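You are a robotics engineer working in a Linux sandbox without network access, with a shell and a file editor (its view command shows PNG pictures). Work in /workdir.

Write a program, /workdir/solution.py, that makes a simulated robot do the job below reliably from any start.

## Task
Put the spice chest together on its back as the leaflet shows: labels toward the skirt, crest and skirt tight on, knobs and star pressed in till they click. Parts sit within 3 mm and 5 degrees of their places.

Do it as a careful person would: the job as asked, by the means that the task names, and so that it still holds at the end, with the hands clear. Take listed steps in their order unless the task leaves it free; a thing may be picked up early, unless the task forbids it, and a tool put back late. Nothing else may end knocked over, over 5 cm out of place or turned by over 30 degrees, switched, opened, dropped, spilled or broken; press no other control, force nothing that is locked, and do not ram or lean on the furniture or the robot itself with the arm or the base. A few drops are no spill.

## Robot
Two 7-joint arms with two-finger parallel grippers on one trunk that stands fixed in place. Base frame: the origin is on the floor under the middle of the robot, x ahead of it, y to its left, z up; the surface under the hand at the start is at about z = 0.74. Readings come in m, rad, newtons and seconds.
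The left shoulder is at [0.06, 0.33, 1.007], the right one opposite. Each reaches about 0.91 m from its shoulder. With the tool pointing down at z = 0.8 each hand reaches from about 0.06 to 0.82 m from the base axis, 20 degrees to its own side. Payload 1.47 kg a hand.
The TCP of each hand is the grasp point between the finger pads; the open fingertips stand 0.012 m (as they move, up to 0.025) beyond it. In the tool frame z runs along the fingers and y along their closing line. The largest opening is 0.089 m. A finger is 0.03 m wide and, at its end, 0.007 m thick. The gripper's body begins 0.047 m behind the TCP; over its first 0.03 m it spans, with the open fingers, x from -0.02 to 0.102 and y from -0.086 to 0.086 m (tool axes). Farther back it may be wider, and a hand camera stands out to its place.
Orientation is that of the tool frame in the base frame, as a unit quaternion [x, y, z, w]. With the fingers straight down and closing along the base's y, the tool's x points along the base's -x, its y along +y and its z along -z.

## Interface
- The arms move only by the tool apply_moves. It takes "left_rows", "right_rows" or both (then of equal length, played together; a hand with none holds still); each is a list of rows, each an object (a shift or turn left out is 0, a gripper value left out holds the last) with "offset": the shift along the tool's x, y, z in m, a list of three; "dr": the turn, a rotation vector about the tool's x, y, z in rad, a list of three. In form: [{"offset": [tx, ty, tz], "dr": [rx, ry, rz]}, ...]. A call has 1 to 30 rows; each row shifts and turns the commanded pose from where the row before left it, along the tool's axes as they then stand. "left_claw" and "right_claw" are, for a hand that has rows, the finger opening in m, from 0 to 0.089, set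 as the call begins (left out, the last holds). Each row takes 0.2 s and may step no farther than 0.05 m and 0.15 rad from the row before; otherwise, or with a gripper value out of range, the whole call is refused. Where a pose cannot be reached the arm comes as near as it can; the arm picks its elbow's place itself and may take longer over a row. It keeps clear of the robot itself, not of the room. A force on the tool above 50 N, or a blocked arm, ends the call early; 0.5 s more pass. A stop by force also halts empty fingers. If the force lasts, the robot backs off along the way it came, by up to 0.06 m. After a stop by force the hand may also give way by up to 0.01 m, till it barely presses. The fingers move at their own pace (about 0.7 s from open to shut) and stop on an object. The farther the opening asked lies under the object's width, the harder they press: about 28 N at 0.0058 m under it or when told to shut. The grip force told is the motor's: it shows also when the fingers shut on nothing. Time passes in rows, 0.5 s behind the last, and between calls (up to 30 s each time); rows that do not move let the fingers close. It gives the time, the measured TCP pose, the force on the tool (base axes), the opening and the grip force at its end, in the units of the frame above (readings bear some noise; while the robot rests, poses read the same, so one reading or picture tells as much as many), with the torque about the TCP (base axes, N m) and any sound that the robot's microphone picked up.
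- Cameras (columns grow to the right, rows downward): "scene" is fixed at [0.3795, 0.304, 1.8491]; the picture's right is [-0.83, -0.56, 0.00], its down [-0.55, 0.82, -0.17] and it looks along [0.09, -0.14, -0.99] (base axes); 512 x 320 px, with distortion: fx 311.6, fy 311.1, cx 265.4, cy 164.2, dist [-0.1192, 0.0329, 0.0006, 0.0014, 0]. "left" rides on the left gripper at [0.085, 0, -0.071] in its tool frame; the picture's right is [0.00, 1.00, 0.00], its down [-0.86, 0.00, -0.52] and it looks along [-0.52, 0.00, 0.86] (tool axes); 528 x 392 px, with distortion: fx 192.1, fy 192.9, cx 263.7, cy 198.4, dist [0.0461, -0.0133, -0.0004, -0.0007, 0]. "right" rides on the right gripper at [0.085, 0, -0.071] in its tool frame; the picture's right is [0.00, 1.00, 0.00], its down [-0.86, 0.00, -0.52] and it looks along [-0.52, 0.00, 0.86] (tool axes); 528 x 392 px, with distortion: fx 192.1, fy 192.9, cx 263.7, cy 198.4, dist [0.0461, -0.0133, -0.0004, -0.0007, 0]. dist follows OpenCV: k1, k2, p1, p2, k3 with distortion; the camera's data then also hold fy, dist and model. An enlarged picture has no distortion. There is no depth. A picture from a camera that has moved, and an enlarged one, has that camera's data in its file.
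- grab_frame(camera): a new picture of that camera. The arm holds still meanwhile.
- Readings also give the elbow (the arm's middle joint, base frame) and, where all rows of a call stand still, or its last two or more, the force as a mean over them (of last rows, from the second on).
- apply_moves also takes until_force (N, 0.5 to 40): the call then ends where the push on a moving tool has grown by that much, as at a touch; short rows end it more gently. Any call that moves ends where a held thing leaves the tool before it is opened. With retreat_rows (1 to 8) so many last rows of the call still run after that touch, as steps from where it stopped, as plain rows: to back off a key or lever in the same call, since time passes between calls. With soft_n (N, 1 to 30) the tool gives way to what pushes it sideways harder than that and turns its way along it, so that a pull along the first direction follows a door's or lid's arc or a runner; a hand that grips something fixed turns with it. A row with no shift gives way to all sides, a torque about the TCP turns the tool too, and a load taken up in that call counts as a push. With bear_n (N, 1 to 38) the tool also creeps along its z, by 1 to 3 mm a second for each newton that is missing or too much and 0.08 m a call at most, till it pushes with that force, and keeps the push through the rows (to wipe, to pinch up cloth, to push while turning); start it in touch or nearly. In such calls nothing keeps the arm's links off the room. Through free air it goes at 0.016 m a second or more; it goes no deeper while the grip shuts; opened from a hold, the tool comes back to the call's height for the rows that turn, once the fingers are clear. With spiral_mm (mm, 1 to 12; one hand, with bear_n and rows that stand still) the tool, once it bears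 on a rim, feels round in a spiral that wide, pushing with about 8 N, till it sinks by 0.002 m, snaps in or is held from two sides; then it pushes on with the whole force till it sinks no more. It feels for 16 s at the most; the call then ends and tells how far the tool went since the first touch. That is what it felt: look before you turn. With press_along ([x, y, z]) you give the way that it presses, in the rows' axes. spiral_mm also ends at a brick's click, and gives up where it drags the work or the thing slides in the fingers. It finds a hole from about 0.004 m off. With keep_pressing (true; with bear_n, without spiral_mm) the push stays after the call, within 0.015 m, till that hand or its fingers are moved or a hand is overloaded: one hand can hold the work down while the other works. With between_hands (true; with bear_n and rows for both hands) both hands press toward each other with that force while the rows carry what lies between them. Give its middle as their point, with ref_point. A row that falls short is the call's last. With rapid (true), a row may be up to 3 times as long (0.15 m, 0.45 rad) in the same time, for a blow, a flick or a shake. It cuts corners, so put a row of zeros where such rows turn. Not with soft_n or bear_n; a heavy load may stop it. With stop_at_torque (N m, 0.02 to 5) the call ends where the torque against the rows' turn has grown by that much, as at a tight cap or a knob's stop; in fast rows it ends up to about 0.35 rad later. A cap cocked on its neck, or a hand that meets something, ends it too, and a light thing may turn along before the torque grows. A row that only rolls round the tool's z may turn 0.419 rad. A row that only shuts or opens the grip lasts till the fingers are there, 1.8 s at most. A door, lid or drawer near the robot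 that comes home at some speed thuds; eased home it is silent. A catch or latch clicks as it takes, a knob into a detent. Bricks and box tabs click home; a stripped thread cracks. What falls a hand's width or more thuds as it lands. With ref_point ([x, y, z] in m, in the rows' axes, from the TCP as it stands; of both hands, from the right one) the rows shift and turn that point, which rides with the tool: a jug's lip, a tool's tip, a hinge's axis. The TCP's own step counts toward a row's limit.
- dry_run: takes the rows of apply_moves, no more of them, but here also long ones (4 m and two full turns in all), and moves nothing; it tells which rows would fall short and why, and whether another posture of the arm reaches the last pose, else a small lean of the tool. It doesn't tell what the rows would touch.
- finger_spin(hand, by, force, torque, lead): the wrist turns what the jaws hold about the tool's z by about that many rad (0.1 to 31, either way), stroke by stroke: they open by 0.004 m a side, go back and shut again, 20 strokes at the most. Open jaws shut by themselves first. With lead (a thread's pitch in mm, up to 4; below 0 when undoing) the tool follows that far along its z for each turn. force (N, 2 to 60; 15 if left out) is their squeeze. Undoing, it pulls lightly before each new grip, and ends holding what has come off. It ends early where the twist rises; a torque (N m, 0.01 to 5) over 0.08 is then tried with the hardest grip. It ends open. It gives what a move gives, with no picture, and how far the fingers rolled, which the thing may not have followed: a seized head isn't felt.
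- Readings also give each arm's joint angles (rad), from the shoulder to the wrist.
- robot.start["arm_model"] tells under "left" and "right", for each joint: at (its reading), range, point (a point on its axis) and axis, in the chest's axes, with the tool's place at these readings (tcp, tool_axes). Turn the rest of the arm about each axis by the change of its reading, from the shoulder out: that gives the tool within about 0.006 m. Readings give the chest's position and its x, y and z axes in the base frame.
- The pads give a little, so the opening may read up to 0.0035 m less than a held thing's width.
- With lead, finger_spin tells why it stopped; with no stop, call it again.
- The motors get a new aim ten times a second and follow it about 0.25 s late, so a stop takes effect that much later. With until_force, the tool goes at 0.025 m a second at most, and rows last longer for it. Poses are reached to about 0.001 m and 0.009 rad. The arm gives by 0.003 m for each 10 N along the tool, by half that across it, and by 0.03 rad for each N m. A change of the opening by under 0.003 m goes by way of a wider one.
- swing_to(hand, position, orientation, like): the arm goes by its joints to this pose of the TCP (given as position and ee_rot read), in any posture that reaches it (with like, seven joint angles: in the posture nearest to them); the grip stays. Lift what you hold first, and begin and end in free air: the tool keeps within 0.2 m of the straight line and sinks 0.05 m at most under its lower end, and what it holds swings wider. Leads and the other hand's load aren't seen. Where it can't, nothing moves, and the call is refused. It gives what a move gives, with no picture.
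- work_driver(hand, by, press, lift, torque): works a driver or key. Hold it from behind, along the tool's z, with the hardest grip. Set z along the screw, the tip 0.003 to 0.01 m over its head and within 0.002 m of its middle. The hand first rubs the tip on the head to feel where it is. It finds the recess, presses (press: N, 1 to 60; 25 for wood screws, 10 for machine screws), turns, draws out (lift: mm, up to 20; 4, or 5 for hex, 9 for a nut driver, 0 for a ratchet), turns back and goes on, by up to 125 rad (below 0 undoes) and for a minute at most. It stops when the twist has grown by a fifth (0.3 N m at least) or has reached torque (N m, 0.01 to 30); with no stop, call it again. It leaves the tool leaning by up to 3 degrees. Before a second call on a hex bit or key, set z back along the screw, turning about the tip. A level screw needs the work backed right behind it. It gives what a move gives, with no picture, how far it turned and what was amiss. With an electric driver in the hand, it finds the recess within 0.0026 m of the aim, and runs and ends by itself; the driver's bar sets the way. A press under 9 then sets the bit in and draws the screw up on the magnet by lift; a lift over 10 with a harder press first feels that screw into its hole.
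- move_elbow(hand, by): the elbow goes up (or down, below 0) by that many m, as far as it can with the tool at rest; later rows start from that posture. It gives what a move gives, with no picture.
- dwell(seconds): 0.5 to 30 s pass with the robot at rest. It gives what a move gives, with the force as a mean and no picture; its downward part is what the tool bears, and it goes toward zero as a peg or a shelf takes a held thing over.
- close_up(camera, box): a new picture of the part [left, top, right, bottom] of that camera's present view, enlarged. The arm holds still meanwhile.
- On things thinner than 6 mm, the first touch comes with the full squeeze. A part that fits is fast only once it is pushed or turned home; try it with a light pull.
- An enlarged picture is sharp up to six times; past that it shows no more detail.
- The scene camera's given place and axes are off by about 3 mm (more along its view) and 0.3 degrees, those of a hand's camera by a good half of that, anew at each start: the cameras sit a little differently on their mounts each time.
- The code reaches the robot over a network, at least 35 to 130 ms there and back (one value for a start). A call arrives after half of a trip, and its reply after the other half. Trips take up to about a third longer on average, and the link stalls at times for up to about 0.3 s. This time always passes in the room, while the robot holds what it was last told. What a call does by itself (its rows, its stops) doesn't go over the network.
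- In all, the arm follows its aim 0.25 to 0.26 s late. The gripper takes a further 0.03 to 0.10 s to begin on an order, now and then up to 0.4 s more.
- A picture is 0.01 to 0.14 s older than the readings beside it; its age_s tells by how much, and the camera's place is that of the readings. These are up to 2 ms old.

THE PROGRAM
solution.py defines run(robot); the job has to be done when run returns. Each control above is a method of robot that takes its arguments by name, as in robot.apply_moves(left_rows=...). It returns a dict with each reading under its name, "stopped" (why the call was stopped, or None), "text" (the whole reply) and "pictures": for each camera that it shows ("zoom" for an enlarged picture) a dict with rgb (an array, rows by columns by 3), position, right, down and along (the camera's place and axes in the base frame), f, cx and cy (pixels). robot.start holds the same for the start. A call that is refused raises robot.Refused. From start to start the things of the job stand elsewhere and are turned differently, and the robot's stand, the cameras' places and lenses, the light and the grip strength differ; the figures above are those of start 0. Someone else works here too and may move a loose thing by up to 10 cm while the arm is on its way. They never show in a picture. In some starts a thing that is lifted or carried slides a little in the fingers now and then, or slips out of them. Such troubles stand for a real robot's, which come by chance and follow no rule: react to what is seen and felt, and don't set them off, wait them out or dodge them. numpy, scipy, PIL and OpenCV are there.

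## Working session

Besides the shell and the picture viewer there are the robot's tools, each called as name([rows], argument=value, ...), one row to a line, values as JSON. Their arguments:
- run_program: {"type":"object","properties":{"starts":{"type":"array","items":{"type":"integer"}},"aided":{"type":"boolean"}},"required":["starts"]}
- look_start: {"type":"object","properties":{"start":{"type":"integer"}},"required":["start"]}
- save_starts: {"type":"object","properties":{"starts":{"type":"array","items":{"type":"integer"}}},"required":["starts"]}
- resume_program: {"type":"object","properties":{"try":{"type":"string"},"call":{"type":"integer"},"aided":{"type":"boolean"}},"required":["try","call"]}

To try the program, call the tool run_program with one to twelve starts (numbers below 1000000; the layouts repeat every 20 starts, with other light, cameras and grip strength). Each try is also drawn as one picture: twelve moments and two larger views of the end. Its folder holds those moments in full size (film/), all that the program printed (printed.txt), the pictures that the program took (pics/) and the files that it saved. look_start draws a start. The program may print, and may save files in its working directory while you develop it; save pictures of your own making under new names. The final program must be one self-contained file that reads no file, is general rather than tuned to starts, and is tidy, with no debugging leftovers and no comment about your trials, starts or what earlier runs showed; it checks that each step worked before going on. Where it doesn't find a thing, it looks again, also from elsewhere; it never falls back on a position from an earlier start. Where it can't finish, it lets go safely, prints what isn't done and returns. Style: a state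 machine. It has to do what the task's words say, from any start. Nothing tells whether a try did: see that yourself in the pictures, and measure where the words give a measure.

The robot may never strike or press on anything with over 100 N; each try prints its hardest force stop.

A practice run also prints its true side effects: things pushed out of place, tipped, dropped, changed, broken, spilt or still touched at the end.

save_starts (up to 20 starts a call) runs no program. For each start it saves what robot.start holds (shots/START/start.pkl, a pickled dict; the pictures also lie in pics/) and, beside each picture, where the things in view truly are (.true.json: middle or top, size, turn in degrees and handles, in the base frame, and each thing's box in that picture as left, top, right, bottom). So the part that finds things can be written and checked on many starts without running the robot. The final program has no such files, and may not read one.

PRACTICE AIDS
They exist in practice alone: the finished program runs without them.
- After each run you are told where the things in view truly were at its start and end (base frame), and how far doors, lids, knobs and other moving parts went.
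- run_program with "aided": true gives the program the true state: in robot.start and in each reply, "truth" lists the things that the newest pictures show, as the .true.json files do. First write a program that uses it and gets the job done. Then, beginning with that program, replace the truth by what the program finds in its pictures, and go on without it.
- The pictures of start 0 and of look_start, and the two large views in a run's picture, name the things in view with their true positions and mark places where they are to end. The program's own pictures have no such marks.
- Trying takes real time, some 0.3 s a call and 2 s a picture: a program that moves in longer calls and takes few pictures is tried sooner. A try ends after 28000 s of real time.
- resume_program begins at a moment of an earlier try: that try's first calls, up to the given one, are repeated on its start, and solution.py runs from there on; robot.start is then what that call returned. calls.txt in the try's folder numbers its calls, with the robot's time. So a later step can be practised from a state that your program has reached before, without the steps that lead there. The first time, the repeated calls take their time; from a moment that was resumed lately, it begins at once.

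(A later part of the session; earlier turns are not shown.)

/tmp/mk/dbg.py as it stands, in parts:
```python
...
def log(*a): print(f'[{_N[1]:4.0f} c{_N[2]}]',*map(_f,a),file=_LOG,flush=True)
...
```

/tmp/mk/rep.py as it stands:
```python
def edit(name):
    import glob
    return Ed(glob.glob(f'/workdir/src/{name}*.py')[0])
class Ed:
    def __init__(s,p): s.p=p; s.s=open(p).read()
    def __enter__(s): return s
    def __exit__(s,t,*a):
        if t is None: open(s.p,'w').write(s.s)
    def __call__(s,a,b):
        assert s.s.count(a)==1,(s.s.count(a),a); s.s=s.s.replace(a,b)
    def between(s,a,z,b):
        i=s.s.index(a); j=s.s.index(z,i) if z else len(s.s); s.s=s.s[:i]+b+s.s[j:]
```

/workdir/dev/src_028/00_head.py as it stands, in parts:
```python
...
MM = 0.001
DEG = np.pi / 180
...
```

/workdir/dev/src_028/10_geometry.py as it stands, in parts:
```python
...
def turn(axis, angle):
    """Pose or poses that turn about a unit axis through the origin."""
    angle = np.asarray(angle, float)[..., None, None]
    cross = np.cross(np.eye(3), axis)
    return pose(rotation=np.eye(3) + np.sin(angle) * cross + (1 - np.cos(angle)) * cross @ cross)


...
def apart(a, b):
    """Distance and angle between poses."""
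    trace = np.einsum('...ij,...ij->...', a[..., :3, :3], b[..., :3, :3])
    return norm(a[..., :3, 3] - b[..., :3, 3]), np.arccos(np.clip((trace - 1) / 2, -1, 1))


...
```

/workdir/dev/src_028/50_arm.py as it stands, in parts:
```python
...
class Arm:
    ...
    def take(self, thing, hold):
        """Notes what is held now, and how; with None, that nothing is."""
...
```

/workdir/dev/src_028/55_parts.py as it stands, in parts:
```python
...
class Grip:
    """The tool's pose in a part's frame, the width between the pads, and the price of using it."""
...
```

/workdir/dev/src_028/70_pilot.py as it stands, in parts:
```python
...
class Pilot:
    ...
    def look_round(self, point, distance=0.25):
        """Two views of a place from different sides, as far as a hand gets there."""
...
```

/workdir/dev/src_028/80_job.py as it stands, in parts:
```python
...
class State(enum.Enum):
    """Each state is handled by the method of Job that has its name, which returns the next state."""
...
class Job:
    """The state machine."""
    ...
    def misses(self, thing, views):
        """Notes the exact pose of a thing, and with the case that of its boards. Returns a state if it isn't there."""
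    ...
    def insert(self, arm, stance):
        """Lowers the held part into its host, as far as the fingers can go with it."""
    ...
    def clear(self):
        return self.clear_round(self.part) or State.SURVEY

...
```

```bash
cd /workdir; grep -n "class Fit" -B3 -A40 src/40_vision.py; cat src/55_parts.py | sed -n 1,165p
```

```text
247-
248-
249-@dataclass
250:class Fit:
251-    """A pose, with how well the pictures bear it out."""
252-    frame: np.ndarray
253-    outline: float = 0.0        # the share of its edges that were found
254-    colour: float = 0.0         # the agreement of its colours
255-    pinned: float = 0.0         # the share of its edges found, counting those that fix the pose
256-
257-    @property
258-    def merit(self):
259-        return self.outline + 0.4 * self.colour
260-
261-    @property
262-    def good(self):
263-        return self.outline > 0.5 and self.colour > -0.15 and self.merit > 0.73
264-
265-    @property
266-    def sure(self):
267-        """Good enough for a thing that wasn't expected there."""
268-        return self.outline > 0.55 and self.colour > 0.2 and self.merit > 0.78
269-
270-
271-CONVINCING = 0.97
272-
273-
274-def about(centre, axes, change):
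275-    """The motion that shifts and turns by the change, in these axes and about this centre."""
276-    pivot = pose(centre, axes)
277-    return pivot @ twist(change) @ inverse(pivot)
278-
279-
280-def fit_edges(shape, frame, sights, axes, slack, reaches=(4 * MM, 1.5 * MM)):
281-    """Moves a pose, by about the slack (six numbers in those axes), till the shape's edges lie on the pictures'."""
282-    start, change = frame, np.zeros(6)
283-    centre = place(start, shape.middle[None])[0]
284-    for reach in reaches:
285-        profiles = [found for found in (sight.edge_profiles(shape, frame, reach) for sight in sights) if found]
286-        if not profiles:
287-            return Fit(start)
288-        edges = Edges.join(profiles)
289-        motions = edges.motions(centre, axes)
290-        step, found = edges.settle(motions, reach, slack, change)


# ---------------------------------------------------------------------------------------------
# The parts, and how they can be gripped
# ---------------------------------------------------------------------------------------------

@dataclass(eq=False)
class Grip:
    """The tool's pose in a part's frame, the width between the pads, and the price of using it."""
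    tool: np.ndarray
    width: float
    cost: float = 0.0


def pinches(point, width, yaws, tilts, depth, side=0, cost=0.0):
    """Grips round a point that lies so deep behind the fingertips and so far off their middle (mm, degrees)."""
    tools = product(pose(np.multiply(point, MM)), turn(Z, np.radians(yaws)), DOWN, turn(Y, np.radians(tilts)),
                    shift(side * MM, 0, depth * MM - fingertip(width * MM)))
    return [Grip(tool, width * MM, cost) for tool in tools]


def either_way(*angles):
    return sorted({sign * angle for angle in angles for sign in (-1, 1)})


@dataclass(eq=False)
class Kind:
    """What parts of one sort have in common."""
    shape: Shape
    symmetry: int = 1               # it looks the same in so many turns about its z axis
    tumbles: tuple = ()             # other ways to lie than upright: degrees about its x, after a turn about its z
    grips: tuple = ()
    give: tuple = (Z, 0, 0)         # closing fingers may turn it about this axis by so many degrees; lying, by so many
    steady: tuple = (0,)            # the ways to lie in which it may be put down on the table

    def __post_init__(self):
        self.twins = round_the_clock(self.symmetry)
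        rests = np.array([turn(X, tilt * DEG) @ turn(Z, spin * DEG) for tilt, spin in ((0, 0), *self.tumbles)])
        self.rests = shift(z=-place(rests, self.shape.corners)[..., 2].min(-1)) @ rests


def drawer_kind(colour):
    grips = pinches((0, 0, 25), 55.8, (90, 270), either_way(120, 135, 150, 165, 180), 10, cost=0.45)
    for width, yaws, cost in (50, (0, 180), 0), (60, (90, 270), 0.05):
        grips += pinches((0, 0, 62), width, yaws, either_way(0, 15, 30), 12, cost=cost)
        grips += pinches((0, 0, 62), width, yaws, either_way(0, 15, 30, 45, 60, 75, 90), 5, cost=cost + 0.15)
    return Kind(drawer_shape(colour), tumbles=((88, 0), (88, 90), (88, 180), (88, 270), (180, 0)), grips=grips,
                give=(Z, 20, 30), steady=range(6))


def knob_kind():
    tilts = np.arange(-165, 181, 15)
    grips = pinches((0, 0, 20), 19.1, 0, 0, 8.5)
    for side, depth in [*itertools.product((0, -9, 9), (6.5, 4)), (0, 2)]:
        grips += pinches((0, 0, 20), 19.1, 0, tilts, depth, side, 0.01 * abs(side) + 0.04 * (8.5 - depth))
    return Kind(knob_shape(), 12, ((72, 0), (90, 0), (137, 0), (180, 0)), grips, (Z, 0, 30), (1, 2, 3))


def star_kind():
    """The star is gripped between one point and two or, where it stands on edge, between two opposite points."""
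    grips = pinches((0, 2, 14), 37.9, (0, 180), 0, 4)
    grips += pinches((0, 2, 17), 37.9, (0, 180), (-15, 0, 15), 3.5, cost=0.1)
    grips += pinches((0, 2, 15), 37.9, (0, 180), either_way(30, 90), 6, cost=0.4)
    for height, tilts, side in (15, (30, 45, 60), 9), (10, (150,), -7):
        for sign in (-1, 1):
            grips += pinches((0, 6.5, height), 39.9, (90, 270), np.multiply(sign, tilts), 4.5, sign * side, 0.4)
    return Kind(star_shape(), 5, ((28.5, 0), (90, 0), (180, 0)), grips, (Z, 8, 30), (1, 2))


def board_kind(outline, marks=()):
    apex, end = outline[0][1], outline[-1][1]
    grips = pinches((0, apex / 2, 8), apex, (0, 180), 0, 5.5)
    grips += pinches((0, apex / 2, 10), apex, (0, 180), (-15, 15), 3.5, cost=0.2)
    for x in (-94, 94):
        grips += pinches((x, end / 2, 8), end, (0, 180), 0, 5.5, cost=1.2)
    return Kind(board_shape(outline, marks), grips=grips, give=(Z, 10, 0))


def fingertip_push(yaw, lift, cost):
    """How shut fingertips, turned by so many degrees, stand behind a point that they push along -y."""
    return Grip(shift(0, 16 * MM if yaw % 180 else 13 * MM, lift * MM) @ turn(Z, yaw * DEG) @ DOWN, 0, cost)


PUSHES = [fingertip_push(yaw + half, lift, cost + 0.1 * lift) for half in (0, 180) for lift in (0, 4)
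          for yaw, cost in ((90, 0), (80, 0.3), (100, 0.3), (0, 0.3))]


def divider_kind(shape, depth, asides):
    """A standing divider is pinched by its faces; one that lies flat is spanned from edge to edge, off its middle."""
    grips = pinches((0, 0, 56 - depth / 2), 6, (0, 180), (-15, 0, 15), depth / 2)
    for x in either_way(*asides):
        spans = pinches((x, -28, 0), 56, (0, 180), 0, 1.5, cost=0.01 * (abs(x) - min(asides)))
        grips += [Grip(turn(X, -np.pi / 2) @ grip.tool, grip.width, grip.cost) for grip in spans]
    return Kind(shape, 2, ((90, 0),), grips, (X, 7, 0), (1,))


def case_kind():
    return Kind(case_shape(), 2, grips=pinches((0, 57.5, 45), 14.8, (0, 180), (-15, 0, 15), 15))


class Thing:
    """Something on the table. One that sits in a host is part of the host's shape and moves with it."""

    def __init__(self, name, kind):
        self.name, self.kind = name, kind
        self.host, self.local, self.guests = None, None, []
        self.held = self.handled = False
        self.shapes = {frozenset(): kind.shape}

    @property
    def root(self):
        return self.host.root if self.host else self

    @property
    def frame(self):
        """Its pose, or None while that isn't known."""
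        if self.host is None:
            return self.local
        return None if self.root.local is None else self.host.frame @ self.local

    @property
    def shape(self):
        key = frozenset((guest.shape, guest.local.tobytes()) for guest in self.guests)
        if key not in self.shapes:
            self.shapes[key] = self.kind.shape.joined([(guest.shape, guest.local) for guest in self.guests])
        return self.shapes[key]

    @property
    def middle(self):
        return place(self.frame, self.shape.middle[None])[0]

    @property
    def corners(self):
        return place(self.frame, self.shape.corners)

    @property
    def bearings(self):
        """The four turns about the vertical that face its sides."""
        side = self.frame[:3, np.abs(self.frame[2, :2]).argmin()]
        return turn(Z, np.arctan2(side[1], side[0])) @ round_the_clock(4)

    def put(self, local, host=None):
        """Notes its pose: in the host's frame if it has one."""
        if self.host:
            self.host.guests.remove(self)
        if host:
            host.guests.append(self)
        self.host, self.local = host, local

    def turn_round(self):
        """Takes the other end of a symmetric thing for its front; nothing really moves."""
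        half = turn(Z, np.pi)
        self.local = self.local @ half
        for guest in self.guests:
            guest.local = half @ guest.local

    @contextlib.contextmanager
    def by_itself(self):
        """For a while it doesn't count as part of its host."""
        local, host = self.local, self.host
        self.put(self.frame)
        try:
            yield
        finally:
            self.put(local, host)
```

```bash
cd /workdir; sed -n 410,432p runs/028_start187/log.txt | cut -c1-150; echo; sed -n 306,332p runs/028_start198/log.txt | cut -c1-190; echo; echo "INSPECT knob fits: lowest merit"; grep -h -E "fit knob" runs/02[568]_*/log.txt | sed 's/.*fit knob//' | awk '{print $4+0.4*$5, $3,$4,$5}' | sort -n | head -40 | tr '\n' ';'; echo; grep -l "hand star v 104" runs/02[68]_*/log.txt
```

```text
[ 670 c423]     fit blue drawer v 115 ok 0.87 0.77 (1.0 -0.5 3.1 -0.2 -0.2 -0.0)
[ 670 c423]     fit cream drawer v 115 ok 0.73 0.94 (0.9 0.1 1.8 0.5 -0.4 0.3)
[ 670 c423]     fit brown drawer v 115 ok 0.75 0.84 (-0.0 0.5 0.5 0.5 0.1 0.3)
[ 670 c423]     fit star v 115 ok 0.73 0.74 (0.7 0.3 3.9 0.2 -0.1 -0.5)
[ 670 c423]     fit knob v 115 ok 0.75 0.96 (-0.0 0.8 1.4 -0.0 0.4 -0.1)
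[ 670 c423]     fit knob v 115 BAD 0.60 0.14 (-0.2 0.2 1.6 0.6 0.3 -0.0)
[ 670 c423] SETBACK knob : it is no longer in its place
[ 670 c423]     gaps (-0.2 -0.3 0.4) (0.6 0.8 0.3)
[ 670 c423] SEARCH knob
[ 681 c428]     found knob None
[ 681 c428]     fit knob v 117 ok 0.73 0.34 (-0.2 -0.3 0.1 -0.2 -0.1 -0.1)
[ 681 c428] PRESS knob
[ 688 c429]     . apply r 3   F (-0.1 0.4 0.4) T (-0.1 0.0 -0.1) w 0.00 off (575.1 108.1 890.8)
[ 688 c430]     trk case v 118 ok 0.83 0.80 (0.3 -0.1 0.1 0.0 0.0 -0.0)
[ 688 c430]     fit crest v 118 UNSEEN
[ 688 c430]     fit skirt v 118 UNSEEN
[ 690 c431]     . apply r 4   F (0.7 -0.5 0.0) T (-0.1 0.1 -0.1) w 0.00 off (575.9 108.0 873.6)
[ 692 c432]     . apply r 11 stopped in row 9 (right hand): the force on the tool changed by as muc  F (-0.1 -0.5 0.1) T (0.0 -0.1 0.2) w 0.00 off (57
[ 694 c433]     . apply r 6 stopped in row 6 (right hand): the force on the tool changed by as muc  F (0.1 -0.2 1.6) T (-0.3 -0.1 -0.1) w 0.00 off (57
[ 696 c436]     trk case v 119 ok 0.81 0.80 (-0.0 -0.2 -0.1 0.0 0.0 0.0)
[ 696 c436]     fit crest v 119 UNSEEN
[ 696 c436]     fit skirt v 119 UNSEEN
[ 696 c436]     fit knob v 119 ok 0.87 0.38 (0.2 -0.1 -2.0 -0.0 0.1 -0.0)

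[ 583 c350] GRIP star l tool (468.2 -206.7 774.0 -1.1 0.0) lift 0.00 open 52.90 cost 0.12 table 
[ 586 c351]     . apply l 8   F (-0.6 0.0 -0.5) T (-0.1 0.1 0.2) w 52.70 off (-0.2 -0.2 0.3)
[ 587 c352]     . apply l 1   F (0.1 -0.3 0.1) T (0.1 -0.1 0.4) w 38.20 off (-0.3 -0.2 0.4)
[ 588 c353] CARRY star
[ 597 c357]     hand star v 91 ok 0.74 0.79 (-4.1 -0.3 2.6 0.1 0.9 -0.6) lean 0.80
[ 597 c358]     trk crest v 92 ok 0.75 0.92 (-0.1 1.4 0.3 -0.0 0.0 -0.1)
[ 597 c358] PLACE star l tool (645.1 293.7 780.2 58.8 0.9) lift 1.89 open 44.90 cost 0.02 crest GOAL
[ 600 c359]     . apply l 7   F (0.3 -0.2 -0.2) T (0.0 0.3 0.3) w 38.20 off (-0.2 -1.1 10.2)
[ 601 c360]     . apply l 5 stopped in row 5 (left hand): the force on the tool changed by as much  F (0.7 -0.3 0.1) T (0.1 -0.1 0.1) w 38.20 off (0.1 -0.3 4.0)
[ 601 c361]     fit crest v 93 ok 0.78 0.90 (0.1 -0.2 0.1 -0.0 0.0 -0.0)
[ 604 c364]     trk crest v 94 ok 0.69 0.86 (0.1 0.2 0.1 -0.0 0.0 -0.0)
[ 604 c364]     fit star v 94 ok 0.81 0.74 (-0.1 0.2 1.6 -0.8 0.5 -6.0)
[ 614 c371]     fit star v 96 ok 0.85 0.77 (-0.1 0.7 1.7 0.2 -0.5 -6.4)
[ 614 c371] SETBACK star : it is not in its place
[ 614 c371] SEARCH star
[ 621 c375]     found star (645.8 290.4 751.6 123.2 2.0)
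[ 621 c375] PRESS star
[ 627 c376]     . apply l 6   F (-0.2 -0.4 -0.3) T (0.2 0.4 -0.4) w 0.00 off (646.0 289.6 823.5)
[ 627 c377]     trk crest v 99 ok 0.73 0.90 (-0.1 -0.1 -0.0 -0.0 0.0 -0.0)
[ 629 c378]     . apply l 4   F (-1.2 -1.0 0.8) T (-0.2 0.0 0.0) w 0.00 off (645.9 289.9 804.3)
[ 631 c379]     . apply l 10 stopped in row 7 (left hand): the force on the tool changed by as much ['heard: snap'] F (-0.3 0.4 1.0) T (0.1 -0.2 0.4) w 0.00 off (645.8 290.2 792.6)
[ 633 c382]     trk crest v 100 ok 0.67 0.86 (0.3 0.2 0.1 -0.0 0.0 0.1)
[ 633 c382] APPROACH knob
[ 638 c386]     trk knob v 101 ok 0.95 0.91 (-0.7 0.7 0.0 0.0 0.0 -0.0)
[ 638 c386] GRIP knob l tool (489.1 205.9 776.5 -25.4 0.0) lift 0.00 open 34.10 cost 0.00 table 
[ 642 c387]     . apply l 10   F (0.7 0.0 0.1) T (-0.2 0.1 -0.2) w 34.30 off (0.6 1.1 0.3)
[ 642 c388]     . apply l 1   F (0.7 0.4 -0.1) T (-0.1 0.3 -0.1) w 19.30 off (0.6 1.2 0.2)

INSPECT knob fits: lowest merit
-0.33 BAD 0.05 -0.95;-0.322 BAD 0.07 -0.98;-0.206 BAD 0.17 -0.94;-0.15 BAD 0.23 -0.95;-0.132 BAD 0.26 -0.98;-0.128 BAD 0.26 -0.97;-0.104 BAD 0.28 -0.96;-0.092 BAD 0.20 -0.73;-0.092 BAD 0.30 -0.98;-0.09 BAD 0.27 -0.90;-0.07 BAD 0.31 -0.95;-0.07 BAD 0.31 -0.95;-0.058 BAD 0.33 -0.97;-0.048 BAD 0.32 -0.92;-0.032 BAD 0.36 -0.98;0 BAD 0.38 -0.95;0 UNSEEN  ;0 UNSEEN  ;0 UNSEEN  ;0 UNSEEN  ;0 UNSEEN  ;0 UNSEEN  ;0 UNSEEN  ;0.012 BAD 0.40 -0.97;0.03 BAD 0.37 -0.85;0.04 BAD 0.42 -0.95;0.048 BAD 0.40 -0.88;0.082 BAD 0.23 -0.37;0.084 BAD 0.40 -0.79;0.104 BAD 0.24 -0.34;0.274 BAD 0.37 -0.24;0.614 BAD 0.57 0.11;0.622 BAD 0.57 0.13;0.632 BAD 0.58 0.13;0.632 BAD 0.58 0.13;0.642 BAD 0.59 0.13;0.65 BAD 0.59 0.15;0.656 BAD 0.60 0.14;0.662 BAD 0.61 0.13;0.674 BAD 0.61 0.16;
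runs/026_start173/log.txt
```

```bash
cd /workdir; cat src/70_pilot.py | sed -n 1,84p
```

```text
# ---------------------------------------------------------------------------------------------
# Getting about
# ---------------------------------------------------------------------------------------------

SURVEY = {      # places of the hand cameras, with the heading of the hand in degrees
    'left': [(0.36, 0.46, 1.10, -135), (0.55, 0.22, 1.06, -90), (0.72, 0.17, 1.05, 0), (0.66, 0.42, 1.04, 0),
             (0.54, 0.50, 1.08, 80), (0.42, 0.20, 1.06, 125)],
    'right': [(0.36, -0.22, 1.08, 165), (0.60, 0.04, 1.06, 90), (0.70, -0.14, 1.04, 0), (0.58, -0.38, 1.06, -80),
              (0.46, -0.10, 1.06, -125)],
}
PARKED = {'left': shift(0.3, 0.5, 1.1) @ turn(Z, 40 * DEG) @ DOWN,
          'right': shift(0.3, -0.5, 1.1) @ turn(Z, -40 * DEG) @ DOWN}


class Pilot:
    """Takes the hands through free air, over all that stands on the table, one hand at a time."""

    def __init__(self, rig, scene):
        self.rig, self.scene = rig, scene

    def park(self, arm):
        if apart(arm.aim, PARKED[arm.side])[0] > 0.05:
            self.cross(arm, PARKED[arm.side])

    def travel(self, arm, target, claw=None):
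        self.park(self.rig.other(arm))
        self.cross(arm, target, claw)
        self.rig.active = arm

    def cross(self, arm, target, claw=None):
        """Rises as far as the way needs, goes over to the target, and comes down there."""
        hand = Hand.at(max(arm.width, claw or 0))
        bulk = np.r_[hand.finger_points[::2] + 5 * MM * Z, hand.palm_points]
        if arm.load:
            bulk = np.r_[bulk, place(inverse(arm.hold.tool), arm.load.shape.edges[:, 0])]
        heights = Relief.grown(np.maximum(self.scene.heights(), self.scene.unknown), 16 * MM)
        level = 0
        for _ in range(6):
            (first, start), (last, end) = [arm.reachable(raised(tool, max(level - tool[2, 3], 0)))
                                           for tool in (arm.aim, target)]
            postures = np.linspace(start, end, 25)
            path = arm.chain.forward(postures)[0]
            lack = np.maximum(Relief.depth(heights, place(path, bulk)) + 12 * MM,
                              Relief.depth(heights, arm.chain.under_wrist(postures)) + 5 * MM)
            if lack.max() <= 0:
                break
            level = max((path[:, 2, 3] + lack)[lack > 0].max(), path[[0, -1], 2, 3].min() + lack.max()) + 5 * MM
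        target = arm.reachable(target)[0]
        if apart(arm.aim, first)[0] > 3 * MM:
            arm.glide(first)
        if arm.load and np.abs(end - arm.joints).max() > 0.5:
            arm.sweep(last, end)
        if np.abs(end - arm.joints).max() > 0.5 and not arm.swing(last, end):
            arm.sweep(last, end)
        if claw is not None or max(apart(arm.aim, target)) > 1 * MM:
            arm.glide([last, target], claw=claw)

    def survey(self, arm, round_number):
        """Views of that arm's side of the table; each round takes them from other places."""
        views = []
        for x, y, z, heading in SURVEY[arm.side]:
            back, aside, turned = (0.04, 0.04, 0.7) * np.sin(np.array([2.0, 1.3, 1.0]) * round_number)
            camera = shift(x - abs(back), y + aside, z) @ turn(Z, heading * DEG + turned) @ DOWN
            self.travel(arm, camera @ pose(-arm.mount[:3, 3]))
            views.append(arm.look())
        return views

    def look_round(self, point, distance=0.25):
        """Two views of a place from different sides, as far as a hand gets there."""
        cameras = product(pose(point), round_the_clock(12), DOWN, turn(Y, np.radians([-15, 0, 20, 40, 60])),
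                          shift(z=-distance), turn(Y, -10 * DEG), turn(Z, np.pi / 2))
        views = []
        for _ in range(2):
            tools = cameras @ inverse(self.rig.left.mount)
            try:
                arm, index = Surroundings(self.scene).best_way(self.rig.lookers, tools[:, None], 0.06)
            except Setback:
                break
            self.travel(arm, tools[index])
            views.append(arm.look())
            cameras = cameras[norm(cameras[:, :3, 3] - views[0].frame[:3, 3]) > 0.45 * distance]
        return views or [self.rig.active.look()]
```

```bash
cd /workdir; cat > /tmp/e.py <<'EOF'
import sys
sys.path.insert(0,'/workdir/dev')
from rep import edit
with edit('80') as r:
    r("self.done, self.pressed = set(), set()", "self.done, self.pressed, self.snapped = set(), set(), set()")
    r("""                if near or self.proud(part, views) is not None:
""","""                if (near and not self.adjustable(part)) or self.proud(part, views) is not None:
""")
    r("""            self.pressed -= set(scene.pegs)
""","""            self.pressed -= set(scene.pegs)
            self.snapped.clear()
""")
    r("""        square = fit.good and apart(fit.frame, part.frame)[1] < 2.5 * DEG
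""","""        slid, turned = apart(fit.frame, part.frame)
        square = fit.good and slid < 2.5 * MM and turned < 2.5 * DEG
""")
    r("""        if not self.clicked:
            proud = self.proud(part, views)
            if proud is None:
                proud = self.proud(part, self.pilot.look_round(part.middle, 0.18))
            if proud is None:
""","""        if self.clicked:
            self.snapped.add(part)
        else:
            proud = self.see_seat(part, views)
            if proud is None:
""")
    r("""    def proud(self, part, views):
""",'''    def see_seat(self, part, views):
        """Like proud, but takes a closer look before it says that the part isn't there."""
        proud = self.proud(part, views)
        return self.proud(part, self.pilot.look_round(part.middle, 0.18)) if proud is None else proud

    def adjustable(self, part):
        """Whether this is the star, loose in the crest, where it can still be gripped anew to set it straight."""
        return part.host is self.scene.crest and part not in self.snapped and self.moves[part] < 5

    def proud(self, part, views):
''')
    r("turned = abs(offset[5]) > 4.7 * DEG and part not in scene.knobs","turned = abs(offset[5]) > (3.3 if self.adjustable(part) else 4.7) * DEG and part not in scene.knobs")
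    r("""            if self.proud(self.part, views) is None:
                self.squared_up""","""            if self.see_seat(self.part, views) is None:
                self.squared_up""")
EOF
python /tmp/e.py; python dev/build.py dbg.py tail.py; awk 'length>120' src/*.py; cat dev/tail.py; ls dev; cat dev/build.py
```

```text
_run=run
def run(robot):
    import traceback
    try: _run(_Spy(robot))
    except Exception: log('CRASH',traceback.format_exc()); print('CRASH, see log')
    log('cpu',_tm.process_time(),'wall',_tm.time()-_T0)
ba.py
base.py
build.py
cal0.py
cal1.py
col.py
d1.py
d2.py
d3.py
dbg.py
divstat.py
e1.py
e2.py
e3.py
e4.py
lg.sh
lib.py
m1.py
m2.py
m3.py
m4.py
m5.py
m6.py
m7.py
m8.py
mock.py
mont.py
msum.py
ov.py
rep.py
rp.py
sc.py
scenes
scp.py
shots.py
src_021
src_023
src_024
src_025
src_026
src_028
summ.py
t1.py
t2.py
t3.py
t4.py
t5.py
t6.py
tail.py
trials.sh
unused.py
vis0.py
vt.py
x0.py
x1.py
x_div.py
x_drop.py
x_plan.py
x_rack.py
"""build.py [extra files...]: concatenates src/*.py (and dev extras) into solution.py; lib() imports them"""
import glob,sys,types
def text(extra=()):
    return ''.join(open(f).read() for f in sorted(glob.glob('/workdir/src/*.py')))+''.join('\n'+open('/workdir/dev/'+f).read() for f in extra)
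if __name__=='__main__':
    open('/workdir/solution.py','w').write(text(sys.argv[1:])); open('/workdir/dev/lib.py','w').write(text())
```

```bash
cd /workdir; cat > /tmp/e.py <<'EOF'
import sys
sys.path.insert(0,'/workdir/dev')
from rep import edit
with edit('80') as r:
    r("""        if state := self.misses(part.root, views):
            return state
        if self.clicked:
            self.snapped.add(part)
        else:
""","""        if self.clicked:
            self.snapped.add(part)
        if state := self.misses(part.root, views):
            return state
        if not self.clicked:
""")
EOF
python /tmp/e.py
cat > dev/x_star.py <<'EOF'
# test: crest and star only; the first placing of the star is made 6 degrees askew
_init=Job.__init__
def _init2(self,robot):
    _init(self,robot); self.steps=[[self.scene.crest],[self.scene.star]]; self._once=0
Job.__init__=_init2
_sh=Job.see_hold
def _sh2(self,arm):
    _sh(self,arm)
    if self.part is self.scene.star and self.stance.spot.host is self.scene.crest and not self._once and not self.must_stop:
        self._once=1; log('    SKEWED'); arm.take(self.part,Grip(turn(Z,6*DEG)@arm.hold.tool,arm.hold.width))
Job.see_hold=_sh2
def _insp(self):
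    self.part=self.scene.star; log('END',self.proud(self.part,self.pilot.look_round(self.part.middle,0.18))); return State.STOP
Job.inspect=_insp
_LIMIT=400; _WALL=720
EOF
python dev/build.py dbg.py x_star.py tail.py; cd dev; timeout 200 python mock.py 1:3:4 2>&1 | tail -5
```

```text
The spice chest is put together.
1 time 743 calls 329 pics 134 cpu {'CHOOSE': 4, 'APPROACH': 5, 'CARRY': 5, 'PLACE': 5}
   case:l <15>long:l15 short:l^23 <15>short:l15^24 crest:l <15>red*:l15 skirt:l red:l^8 blue:l^8 <15>green:l15^11 brown:l^7 <30>cream:l30^26 <15>yellow:l15^23 star:l knob:l <30>knob:l30^3 knob:l <30>knob:l30^3 <15>knob*:r15 knob:l knob:l
```

run_program(starts=[180,183,186,188,190,198])

```text
start 180: the program ran to its end; ended at 152 s after 87 calls; force stops 0; side effects: none; picture: runs/029_start180/film.png
truly, at the start (base frame, m): black spice chest case middle [0.523, 0.215, 0.771], turned 22.0 degrees; long slotted divider middle [0.704, 0.485, 0.776], turned -90.0 degrees; short slotted divider middle [0.616, 0.485, 0.776], turned -90.0 degrees; short slotted divider middle [0.66, 0.485, 0.776], turned -90.0 degrees; red spice drawer middle [0.624, 0.024, 0.774], turned 3.0 degrees; yellow spice drawer middle [0.672, -0.124, 0.774], turned -142.0 degrees; green spice drawer middle [0.855, -0.059, 0.774], turned -87.0 degrees; blue spice drawer middle [0.738, 0.112, 0.774], turned 154.0 degrees; cream spice drawer middle [0.743, 0.023, 0.774], turned 72.0 degrees; brown spice drawer middle [0.57, -0.131, 0.774], turned 101.0 degrees; arched crest board middle [0.518, 0.461, 0.748], turned -79.0 degrees; scalloped skirt board middle [0.405, 0.467, 0.748], turned 95.0 degrees; wooden drawer knob middle [0.52, -0.181, 0.754], turned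 -78.0 degrees; wooden drawer knob middle [0.366, 0.005, 0.754], turned -115.0 degrees; wooden drawer knob middle [0.62, -0.047, 0.754], turned 170.0 degrees; wooden drawer knob middle [0.43, 0.08, 0.754], turned 111.0 degrees
truly, at the end (base frame, m): black spice chest case middle [0.503, 0.216, 0.771], turned 90.0 degrees; long slotted divider middle [0.704, 0.485, 0.776], turned -90.0 degrees; short slotted divider middle [0.616, 0.485, 0.776], turned -90.0 degrees; short slotted divider middle [0.66, 0.485, 0.776], turned -90.0 degrees; red spice drawer middle [0.624, 0.024, 0.774], turned 3.0 degrees; yellow spice drawer middle [0.672, -0.124, 0.774], turned -142.0 degrees; blue spice drawer middle [0.738, 0.112, 0.774], turned 154.0 degrees; cream spice drawer middle [0.743, 0.023, 0.774], turned 72.0 degrees; brown spice drawer middle [0.57, -0.131, 0.774], turned 101.0 degrees; arched crest board middle [0.593, 0.216, 0.748], turned -90.0 degrees; scalloped skirt board middle [0.405, 0.467, 0.748], turned 95.0 degrees; wooden drawer knob middle [0.52, -0.181, 0.754], turned -78.0 degrees; wooden drawer knob middle [0.366, 0.005, 0.754], turned -115.0 degrees; wooden drawer knob middle [0.62, -0.047, 0.754], turned 170.0 degrees; wooden drawer knob middle [0.43, 0.08, 0.754], turned 111.0 degrees; wooden drawer knob middle [0.468, 0.04, 0.754], turned 3.0 degrees
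The spice chest is put together.

start 183: the program ran to its end; ended at 199 s after 112 calls; force stops 0; side effects: none; picture: runs/029_start183/film.png
truly, at the start (base frame, m): black spice chest case middle [0.607, 0.179, 0.771], turned 41.0 degrees; long slotted divider middle [0.704, 0.435, 0.776], turned -90.0 degrees; short slotted divider middle [0.616, 0.435, 0.776], turned -90.0 degrees; short slotted divider middle [0.66, 0.435, 0.776], turned -90.0 degrees; red spice drawer middle [0.723, -0.139, 0.774], turned -148.0 degrees; yellow spice drawer middle [0.82, -0.151, 0.774], turned -147.0 degrees; green spice drawer middle [0.6, -0.01, 0.774], turned 15.0 degrees; blue spice drawer middle [0.507, -0.095, 0.774], turned -90.0 degrees; cream spice drawer middle [0.621, -0.235, 0.774], turned 144.0 degrees; brown spice drawer middle [0.501, -0.307, 0.774], turned 177.0 degrees; arched crest board middle [0.47, 0.455, 0.748], turned -108.0 degrees; scalloped skirt board middle [0.37, 0.147, 0.748], turned -108.0 degrees; wooden drawer knob middle [0.699, -0.064, 0.754], turned 77.0 degrees; wooden drawer knob middle [0.404, -0.283, 0.754], turned -28.0 degrees; wooden drawer knob middle [0.388, -0.204, 0.754], turned 75.0 degrees; wooden drawer knob middle [0.515, 0.018, 0.754], turned -37.0 degrees
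truly, at the end (base frame, m): black spice chest case middle [0.503, 0.152, 0.771], turned 90.0 degrees; long slotted divider middle [0.704, 0.435, 0.776], turned -90.0 degrees; short slotted divider middle [0.616, 0.435, 0.776], turned -90.0 degrees; short slotted divider middle [0.66, 0.435, 0.776], turned -90.0 degrees; red spice drawer middle [0.723, -0.139, 0.774], turned -148.0 degrees; yellow spice drawer middle [0.82, -0.151, 0.774], turned -147.0 degrees; green spice drawer middle [0.6, -0.01, 0.774], turned 15.0 degrees; blue spice drawer middle [0.507, -0.095, 0.774], turned -90.0 degrees; cream spice drawer middle [0.621, -0.235, 0.774], turned 144.0 degrees; brown spice drawer middle [0.501, -0.307, 0.774], turned 177.0 degrees; arched crest board middle [0.593, 0.151, 0.748], turned -91.0 degrees; scalloped skirt board middle [0.37, 0.147, 0.748], turned -108.0 degrees; wooden drawer knob middle [0.699, -0.064, 0.754], turned 77.0 degrees; wooden drawer knob middle [0.404, -0.283, 0.754], turned -28.0 degrees; wooden drawer knob middle [0.388, -0.204, 0.754], turned 75.0 degrees; wooden drawer knob middle [0.515, 0.018, 0.754], turned -37.0 degrees
The spice chest is put together.

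start 186: the program ran to its end; ended at 173 s after 99 calls; force stops 0; side effects: none; picture: runs/029_start186/film.png
truly, at the start (base frame, m): black spice chest case middle [0.598, 0.279, 0.771], turned -175.0 degrees; long slotted divider middle [0.704, 0.535, 0.776], turned -90.0 degrees; short slotted divider middle [0.616, 0.535, 0.776], turned -90.0 degrees; short slotted divider middle [0.66, 0.535, 0.776], turned -90.0 degrees; red spice drawer middle [0.622, 0.125, 0.774], turned -125.0 degrees; yellow spice drawer middle [0.774, -0.116, 0.774], turned 14.0 degrees; green spice drawer middle [0.406, 0.229, 0.774], turned 84.0 degrees; blue spice drawer middle [0.634, 0.038, 0.774], turned 14.0 degrees; cream spice drawer middle [0.495, -0.205, 0.774], turned -84.0 degrees; brown spice drawer middle [0.654, -0.131, 0.774], turned -63.0 degrees; arched crest board middle [0.496, 0.511, 0.748], turned -89.0 degrees; scalloped skirt board middle [0.406, 0.603, 0.748], turned -86.0 degrees; wooden drawer knob middle [0.742, 0.193, 0.754], turned -128.0 degrees; wooden drawer knob middle [0.798, 0.049, 0.754], turned -20.0 degrees; wooden drawer knob middle [0.552, -0.121, 0.75], turned 120.0 degrees; wooden drawer knob middle [0.367, -0.071, 0.754], turned 114.0 degrees
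truly, at the end (base frame, m): black spice chest case middle [0.6, 0.272, 0.771], turned -175.0 degrees; long slotted divider middle [0.704, 0.535, 0.776], turned -90.0 degrees; short slotted divider middle [0.616, 0.535, 0.776], turned -90.0 degrees; short slotted divider middle [0.66, 0.535, 0.776], turned -90.0 degrees; red spice drawer middle [0.622, 0.125, 0.774], turned -125.0 degrees; yellow spice drawer middle [0.774, -0.116, 0.774], turned 14.0 degrees; green spice drawer middle [0.406, 0.229, 0.774], turned 84.0 degrees; blue spice drawer middle [0.634, 0.038, 0.774], turned 14.0 degrees; cream spice drawer middle [0.495, -0.205, 0.774], turned -84.0 degrees; brown spice drawer middle [0.654, -0.131, 0.774], turned -63.0 degrees; arched crest board middle [0.592, 0.362, 0.748], turned 5.0 degrees; scalloped skirt board middle [0.406, 0.603, 0.748], turned -86.0 degrees; wooden drawer knob middle [0.552, -0.121, 0.75], turned 120.0 degrees; wooden drawer knob middle [0.367, -0.071, 0.754], turned 114.0 degrees; wooden drawer knob middle [0.428, 0.115, 0.754], turned -133.0 degrees; wooden drawer knob middle [0.394, 0.163, 0.754], turned 171.0 degrees
The spice chest is put together.

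start 188: the program ran to its end; ended at 256 s after 161 calls; force stops 1, the hardest at 50 N; side effects: none; picture: runs/029_start188/film.png
truly, at the start (base frame, m): black spice chest case middle [0.684, 0.152, 0.771], turned -89.0 degrees; long slotted divider middle [0.804, 0.385, 0.776], turned -90.0 degrees; short slotted divider middle [0.716, 0.385, 0.776], turned -90.0 degrees; short slotted divider middle [0.76, 0.385, 0.776], turned -90.0 degrees; red spice drawer middle [0.694, -0.205, 0.774], turned -100.0 degrees; yellow spice drawer middle [0.695, -0.29, 0.774], turned 15.0 degrees; green spice drawer middle [0.509, -0.05, 0.774], turned -135.0 degrees; blue spice drawer middle [0.758, -0.022, 0.774], turned 14.0 degrees; cream spice drawer middle [0.784, -0.218, 0.774], turned 169.0 degrees; brown spice drawer middle [0.655, -0.07, 0.774], turned -14.0 degrees; arched crest board middle [0.637, 0.381, 0.748], turned -88.0 degrees; scalloped skirt board middle [0.538, 0.432, 0.748], turned -85.0 degrees; wooden drawer knob middle [0.574, 0.216, 0.754], turned -148.0 degrees; wooden drawer knob middle [0.545, 0.15, 0.754], turned 110.0 degrees; wooden drawer knob middle [0.636, -0.135, 0.754], turned -98.0 degrees; wooden drawer knob middle [0.53, 0.095, 0.754], turned 113.0 degrees
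truly, at the end (base frame, m): black spice chest case middle [0.572, 0.099, 0.771], turned 180.0 degrees; long slotted divider middle [0.804, 0.385, 0.776], turned -90.0 degrees; short slotted divider middle [0.716, 0.385, 0.776], turned -90.0 degrees; short slotted divider middle [0.76, 0.385, 0.776], turned -90.0 degrees; red spice drawer middle [0.694, -0.205, 0.774], turned -100.0 degrees; yellow spice drawer middle [0.695, -0.29, 0.774], turned 15.0 degrees; green spice drawer middle [0.509, -0.05, 0.774], turned -135.0 degrees; blue spice drawer middle [0.758, -0.022, 0.774], turned 14.0 degrees; cream spice drawer middle [0.784, -0.218, 0.774], turned 169.0 degrees; brown spice drawer middle [0.655, -0.07, 0.774], turned -14.0 degrees; arched crest board middle [0.572, 0.188, 0.748], turned 0.0 degrees; scalloped skirt board middle [0.538, 0.432, 0.748], turned -85.0 degrees; wooden drawer knob middle [0.565, -0.192, 0.764], turned -159.0 degrees; wooden drawer knob middle [0.54, -0.125, 0.764], turned 105.0 degrees; wooden drawer knob middle [0.636, -0.135, 0.754], turned -98.0 degrees; wooden drawer knob middle [0.515, -0.193, 0.764], turned 118.0 degrees
The spice chest is put together.

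start 190: the program ran to its end; ended at 206 s after 117 calls; force stops 0; side effects: none; picture: runs/029_start190/film.png
truly, at the start (base frame, m): black spice chest case middle [0.559, 0.187, 0.771], turned -16.0 degrees; long slotted divider middle [0.654, 0.535, 0.776], turned -90.0 degrees; short slotted divider middle [0.566, 0.535, 0.776], turned -90.0 degrees; short slotted divider middle [0.61, 0.535, 0.776], turned -90.0 degrees; red spice drawer middle [0.662, -0.145, 0.774], turned -129.0 degrees; yellow spice drawer middle [0.605, -0.034, 0.774], turned 162.0 degrees; green spice drawer middle [0.589, 0.38, 0.774], turned 81.0 degrees; blue spice drawer middle [0.471, 0.041, 0.774], turned -26.0 degrees; cream spice drawer middle [0.735, -0.055, 0.774], turned -88.0 degrees; brown spice drawer middle [0.373, -0.214, 0.774], turned -143.0 degrees; arched crest board middle [0.468, 0.478, 0.748], turned 82.0 degrees; scalloped skirt board middle [0.353, 0.486, 0.748], turned 87.0 degrees; wooden drawer knob middle [0.406, 0.183, 0.754], turned -11.0 degrees; wooden drawer knob middle [0.463, -0.051, 0.754], turned 102.0 degrees; wooden drawer knob middle [0.376, 0.101, 0.754], turned -174.0 degrees; wooden drawer knob middle [0.317, -0.151, 0.754], turned 94.0 degrees
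truly, at the end (base frame, m): black spice chest case middle [0.521, 0.202, 0.771], turned -105.0 degrees; long slotted divider middle [0.654, 0.535, 0.776], turned -90.0 degrees; short slotted divider middle [0.566, 0.535, 0.776], turned -90.0 degrees; short slotted divider middle [0.61, 0.535, 0.776], turned -90.0 degrees; red spice drawer middle [0.662, -0.145, 0.774], turned -129.0 degrees; yellow spice drawer middle [0.605, -0.034, 0.774], turned 162.0 degrees; green spice drawer middle [0.589, 0.38, 0.774], turned 81.0 degrees; blue spice drawer middle [0.471, 0.041, 0.774], turned -26.0 degrees; cream spice drawer middle [0.735, -0.055, 0.774], turned -88.0 degrees; brown spice drawer middle [0.373, -0.214, 0.774], turned -143.0 degrees; arched crest board middle [0.607, 0.179, 0.748], turned -104.0 degrees; scalloped skirt board middle [0.353, 0.486, 0.748], turned 87.0 degrees; wooden drawer knob middle [0.406, 0.183, 0.754], turned -11.0 degrees; wooden drawer knob middle [0.463, -0.051, 0.754], turned 102.0 degrees; wooden drawer knob middle [0.376, 0.101, 0.754], turned -174.0 degrees; wooden drawer knob middle [0.317, -0.151, 0.754], turned 94.0 degrees
The spice chest is put together.

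start 198: the program ran to its end; ended at 283 s after 166 calls; force stops 0; side effects: none; picture: runs/029_start198/film.png
truly, at the start (base frame, m): black spice chest case middle [0.648, 0.118, 0.771], turned -9.0 degrees; long slotted divider middle [0.804, 0.435, 0.776], turned -90.0 degrees; short slotted divider middle [0.716, 0.435, 0.776], turned -90.0 degrees; short slotted divider middle [0.76, 0.435, 0.776], turned -90.0 degrees; red spice drawer middle [0.739, -0.166, 0.774], turned -86.0 degrees; yellow spice drawer middle [0.639, -0.258, 0.774], turned 75.0 degrees; green spice drawer middle [0.765, -0.024, 0.774], turned -73.0 degrees; blue spice drawer middle [0.664, -0.046, 0.774], turned -81.0 degrees; cream spice drawer middle [0.9, -0.235, 0.774], turned 143.0 degrees; brown spice drawer middle [0.649, -0.161, 0.774], turned -16.0 degrees; arched crest board middle [0.586, 0.342, 0.748], turned 97.0 degrees; scalloped skirt board middle [0.497, 0.542, 0.748], turned 93.0 degrees; wooden drawer knob middle [0.519, -0.027, 0.754], turned -66.0 degrees; wooden drawer knob middle [0.49, 0.206, 0.754], turned 13.0 degrees; wooden drawer knob middle [0.595, -0.007, 0.754], turned -150.0 degrees; wooden drawer knob middle [0.596, -0.059, 0.754], turned 130.0 degrees
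truly, at the end (base frame, m): black spice chest case middle [0.621, 0.195, 0.771], turned 15.0 degrees; long slotted divider middle [0.804, 0.435, 0.776], turned -90.0 degrees; short slotted divider middle [0.716, 0.435, 0.776], turned -90.0 degrees; short slotted divider middle [0.76, 0.435, 0.776], turned -90.0 degrees; red spice drawer middle [0.739, -0.166, 0.774], turned -86.0 degrees; yellow spice drawer middle [0.639, -0.258, 0.774], turned 75.0 degrees; green spice drawer middle [0.765, -0.024, 0.774], turned -73.0 degrees; blue spice drawer middle [0.664, -0.046, 0.774], turned -81.0 degrees; cream spice drawer middle [0.9, -0.235, 0.774], turned 143.0 degrees; brown spice drawer middle [0.649, -0.161, 0.774], turned -16.0 degrees; arched crest board middle [0.597, 0.281, 0.748], turned 15.0 degrees; scalloped skirt board middle [0.497, 0.542, 0.748], turned 93.0 degrees; wooden drawer knob middle [0.558, 0.028, 0.754], turned 15.0 degrees; wooden drawer knob middle [0.49, 0.206, 0.754], turned 13.0 degrees; wooden drawer knob middle [0.595, -0.007, 0.754], turned -150.0 degrees; wooden drawer knob middle [0.596, -0.059, 0.754], turned 130.0 degrees
The spice chest is put together.
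```

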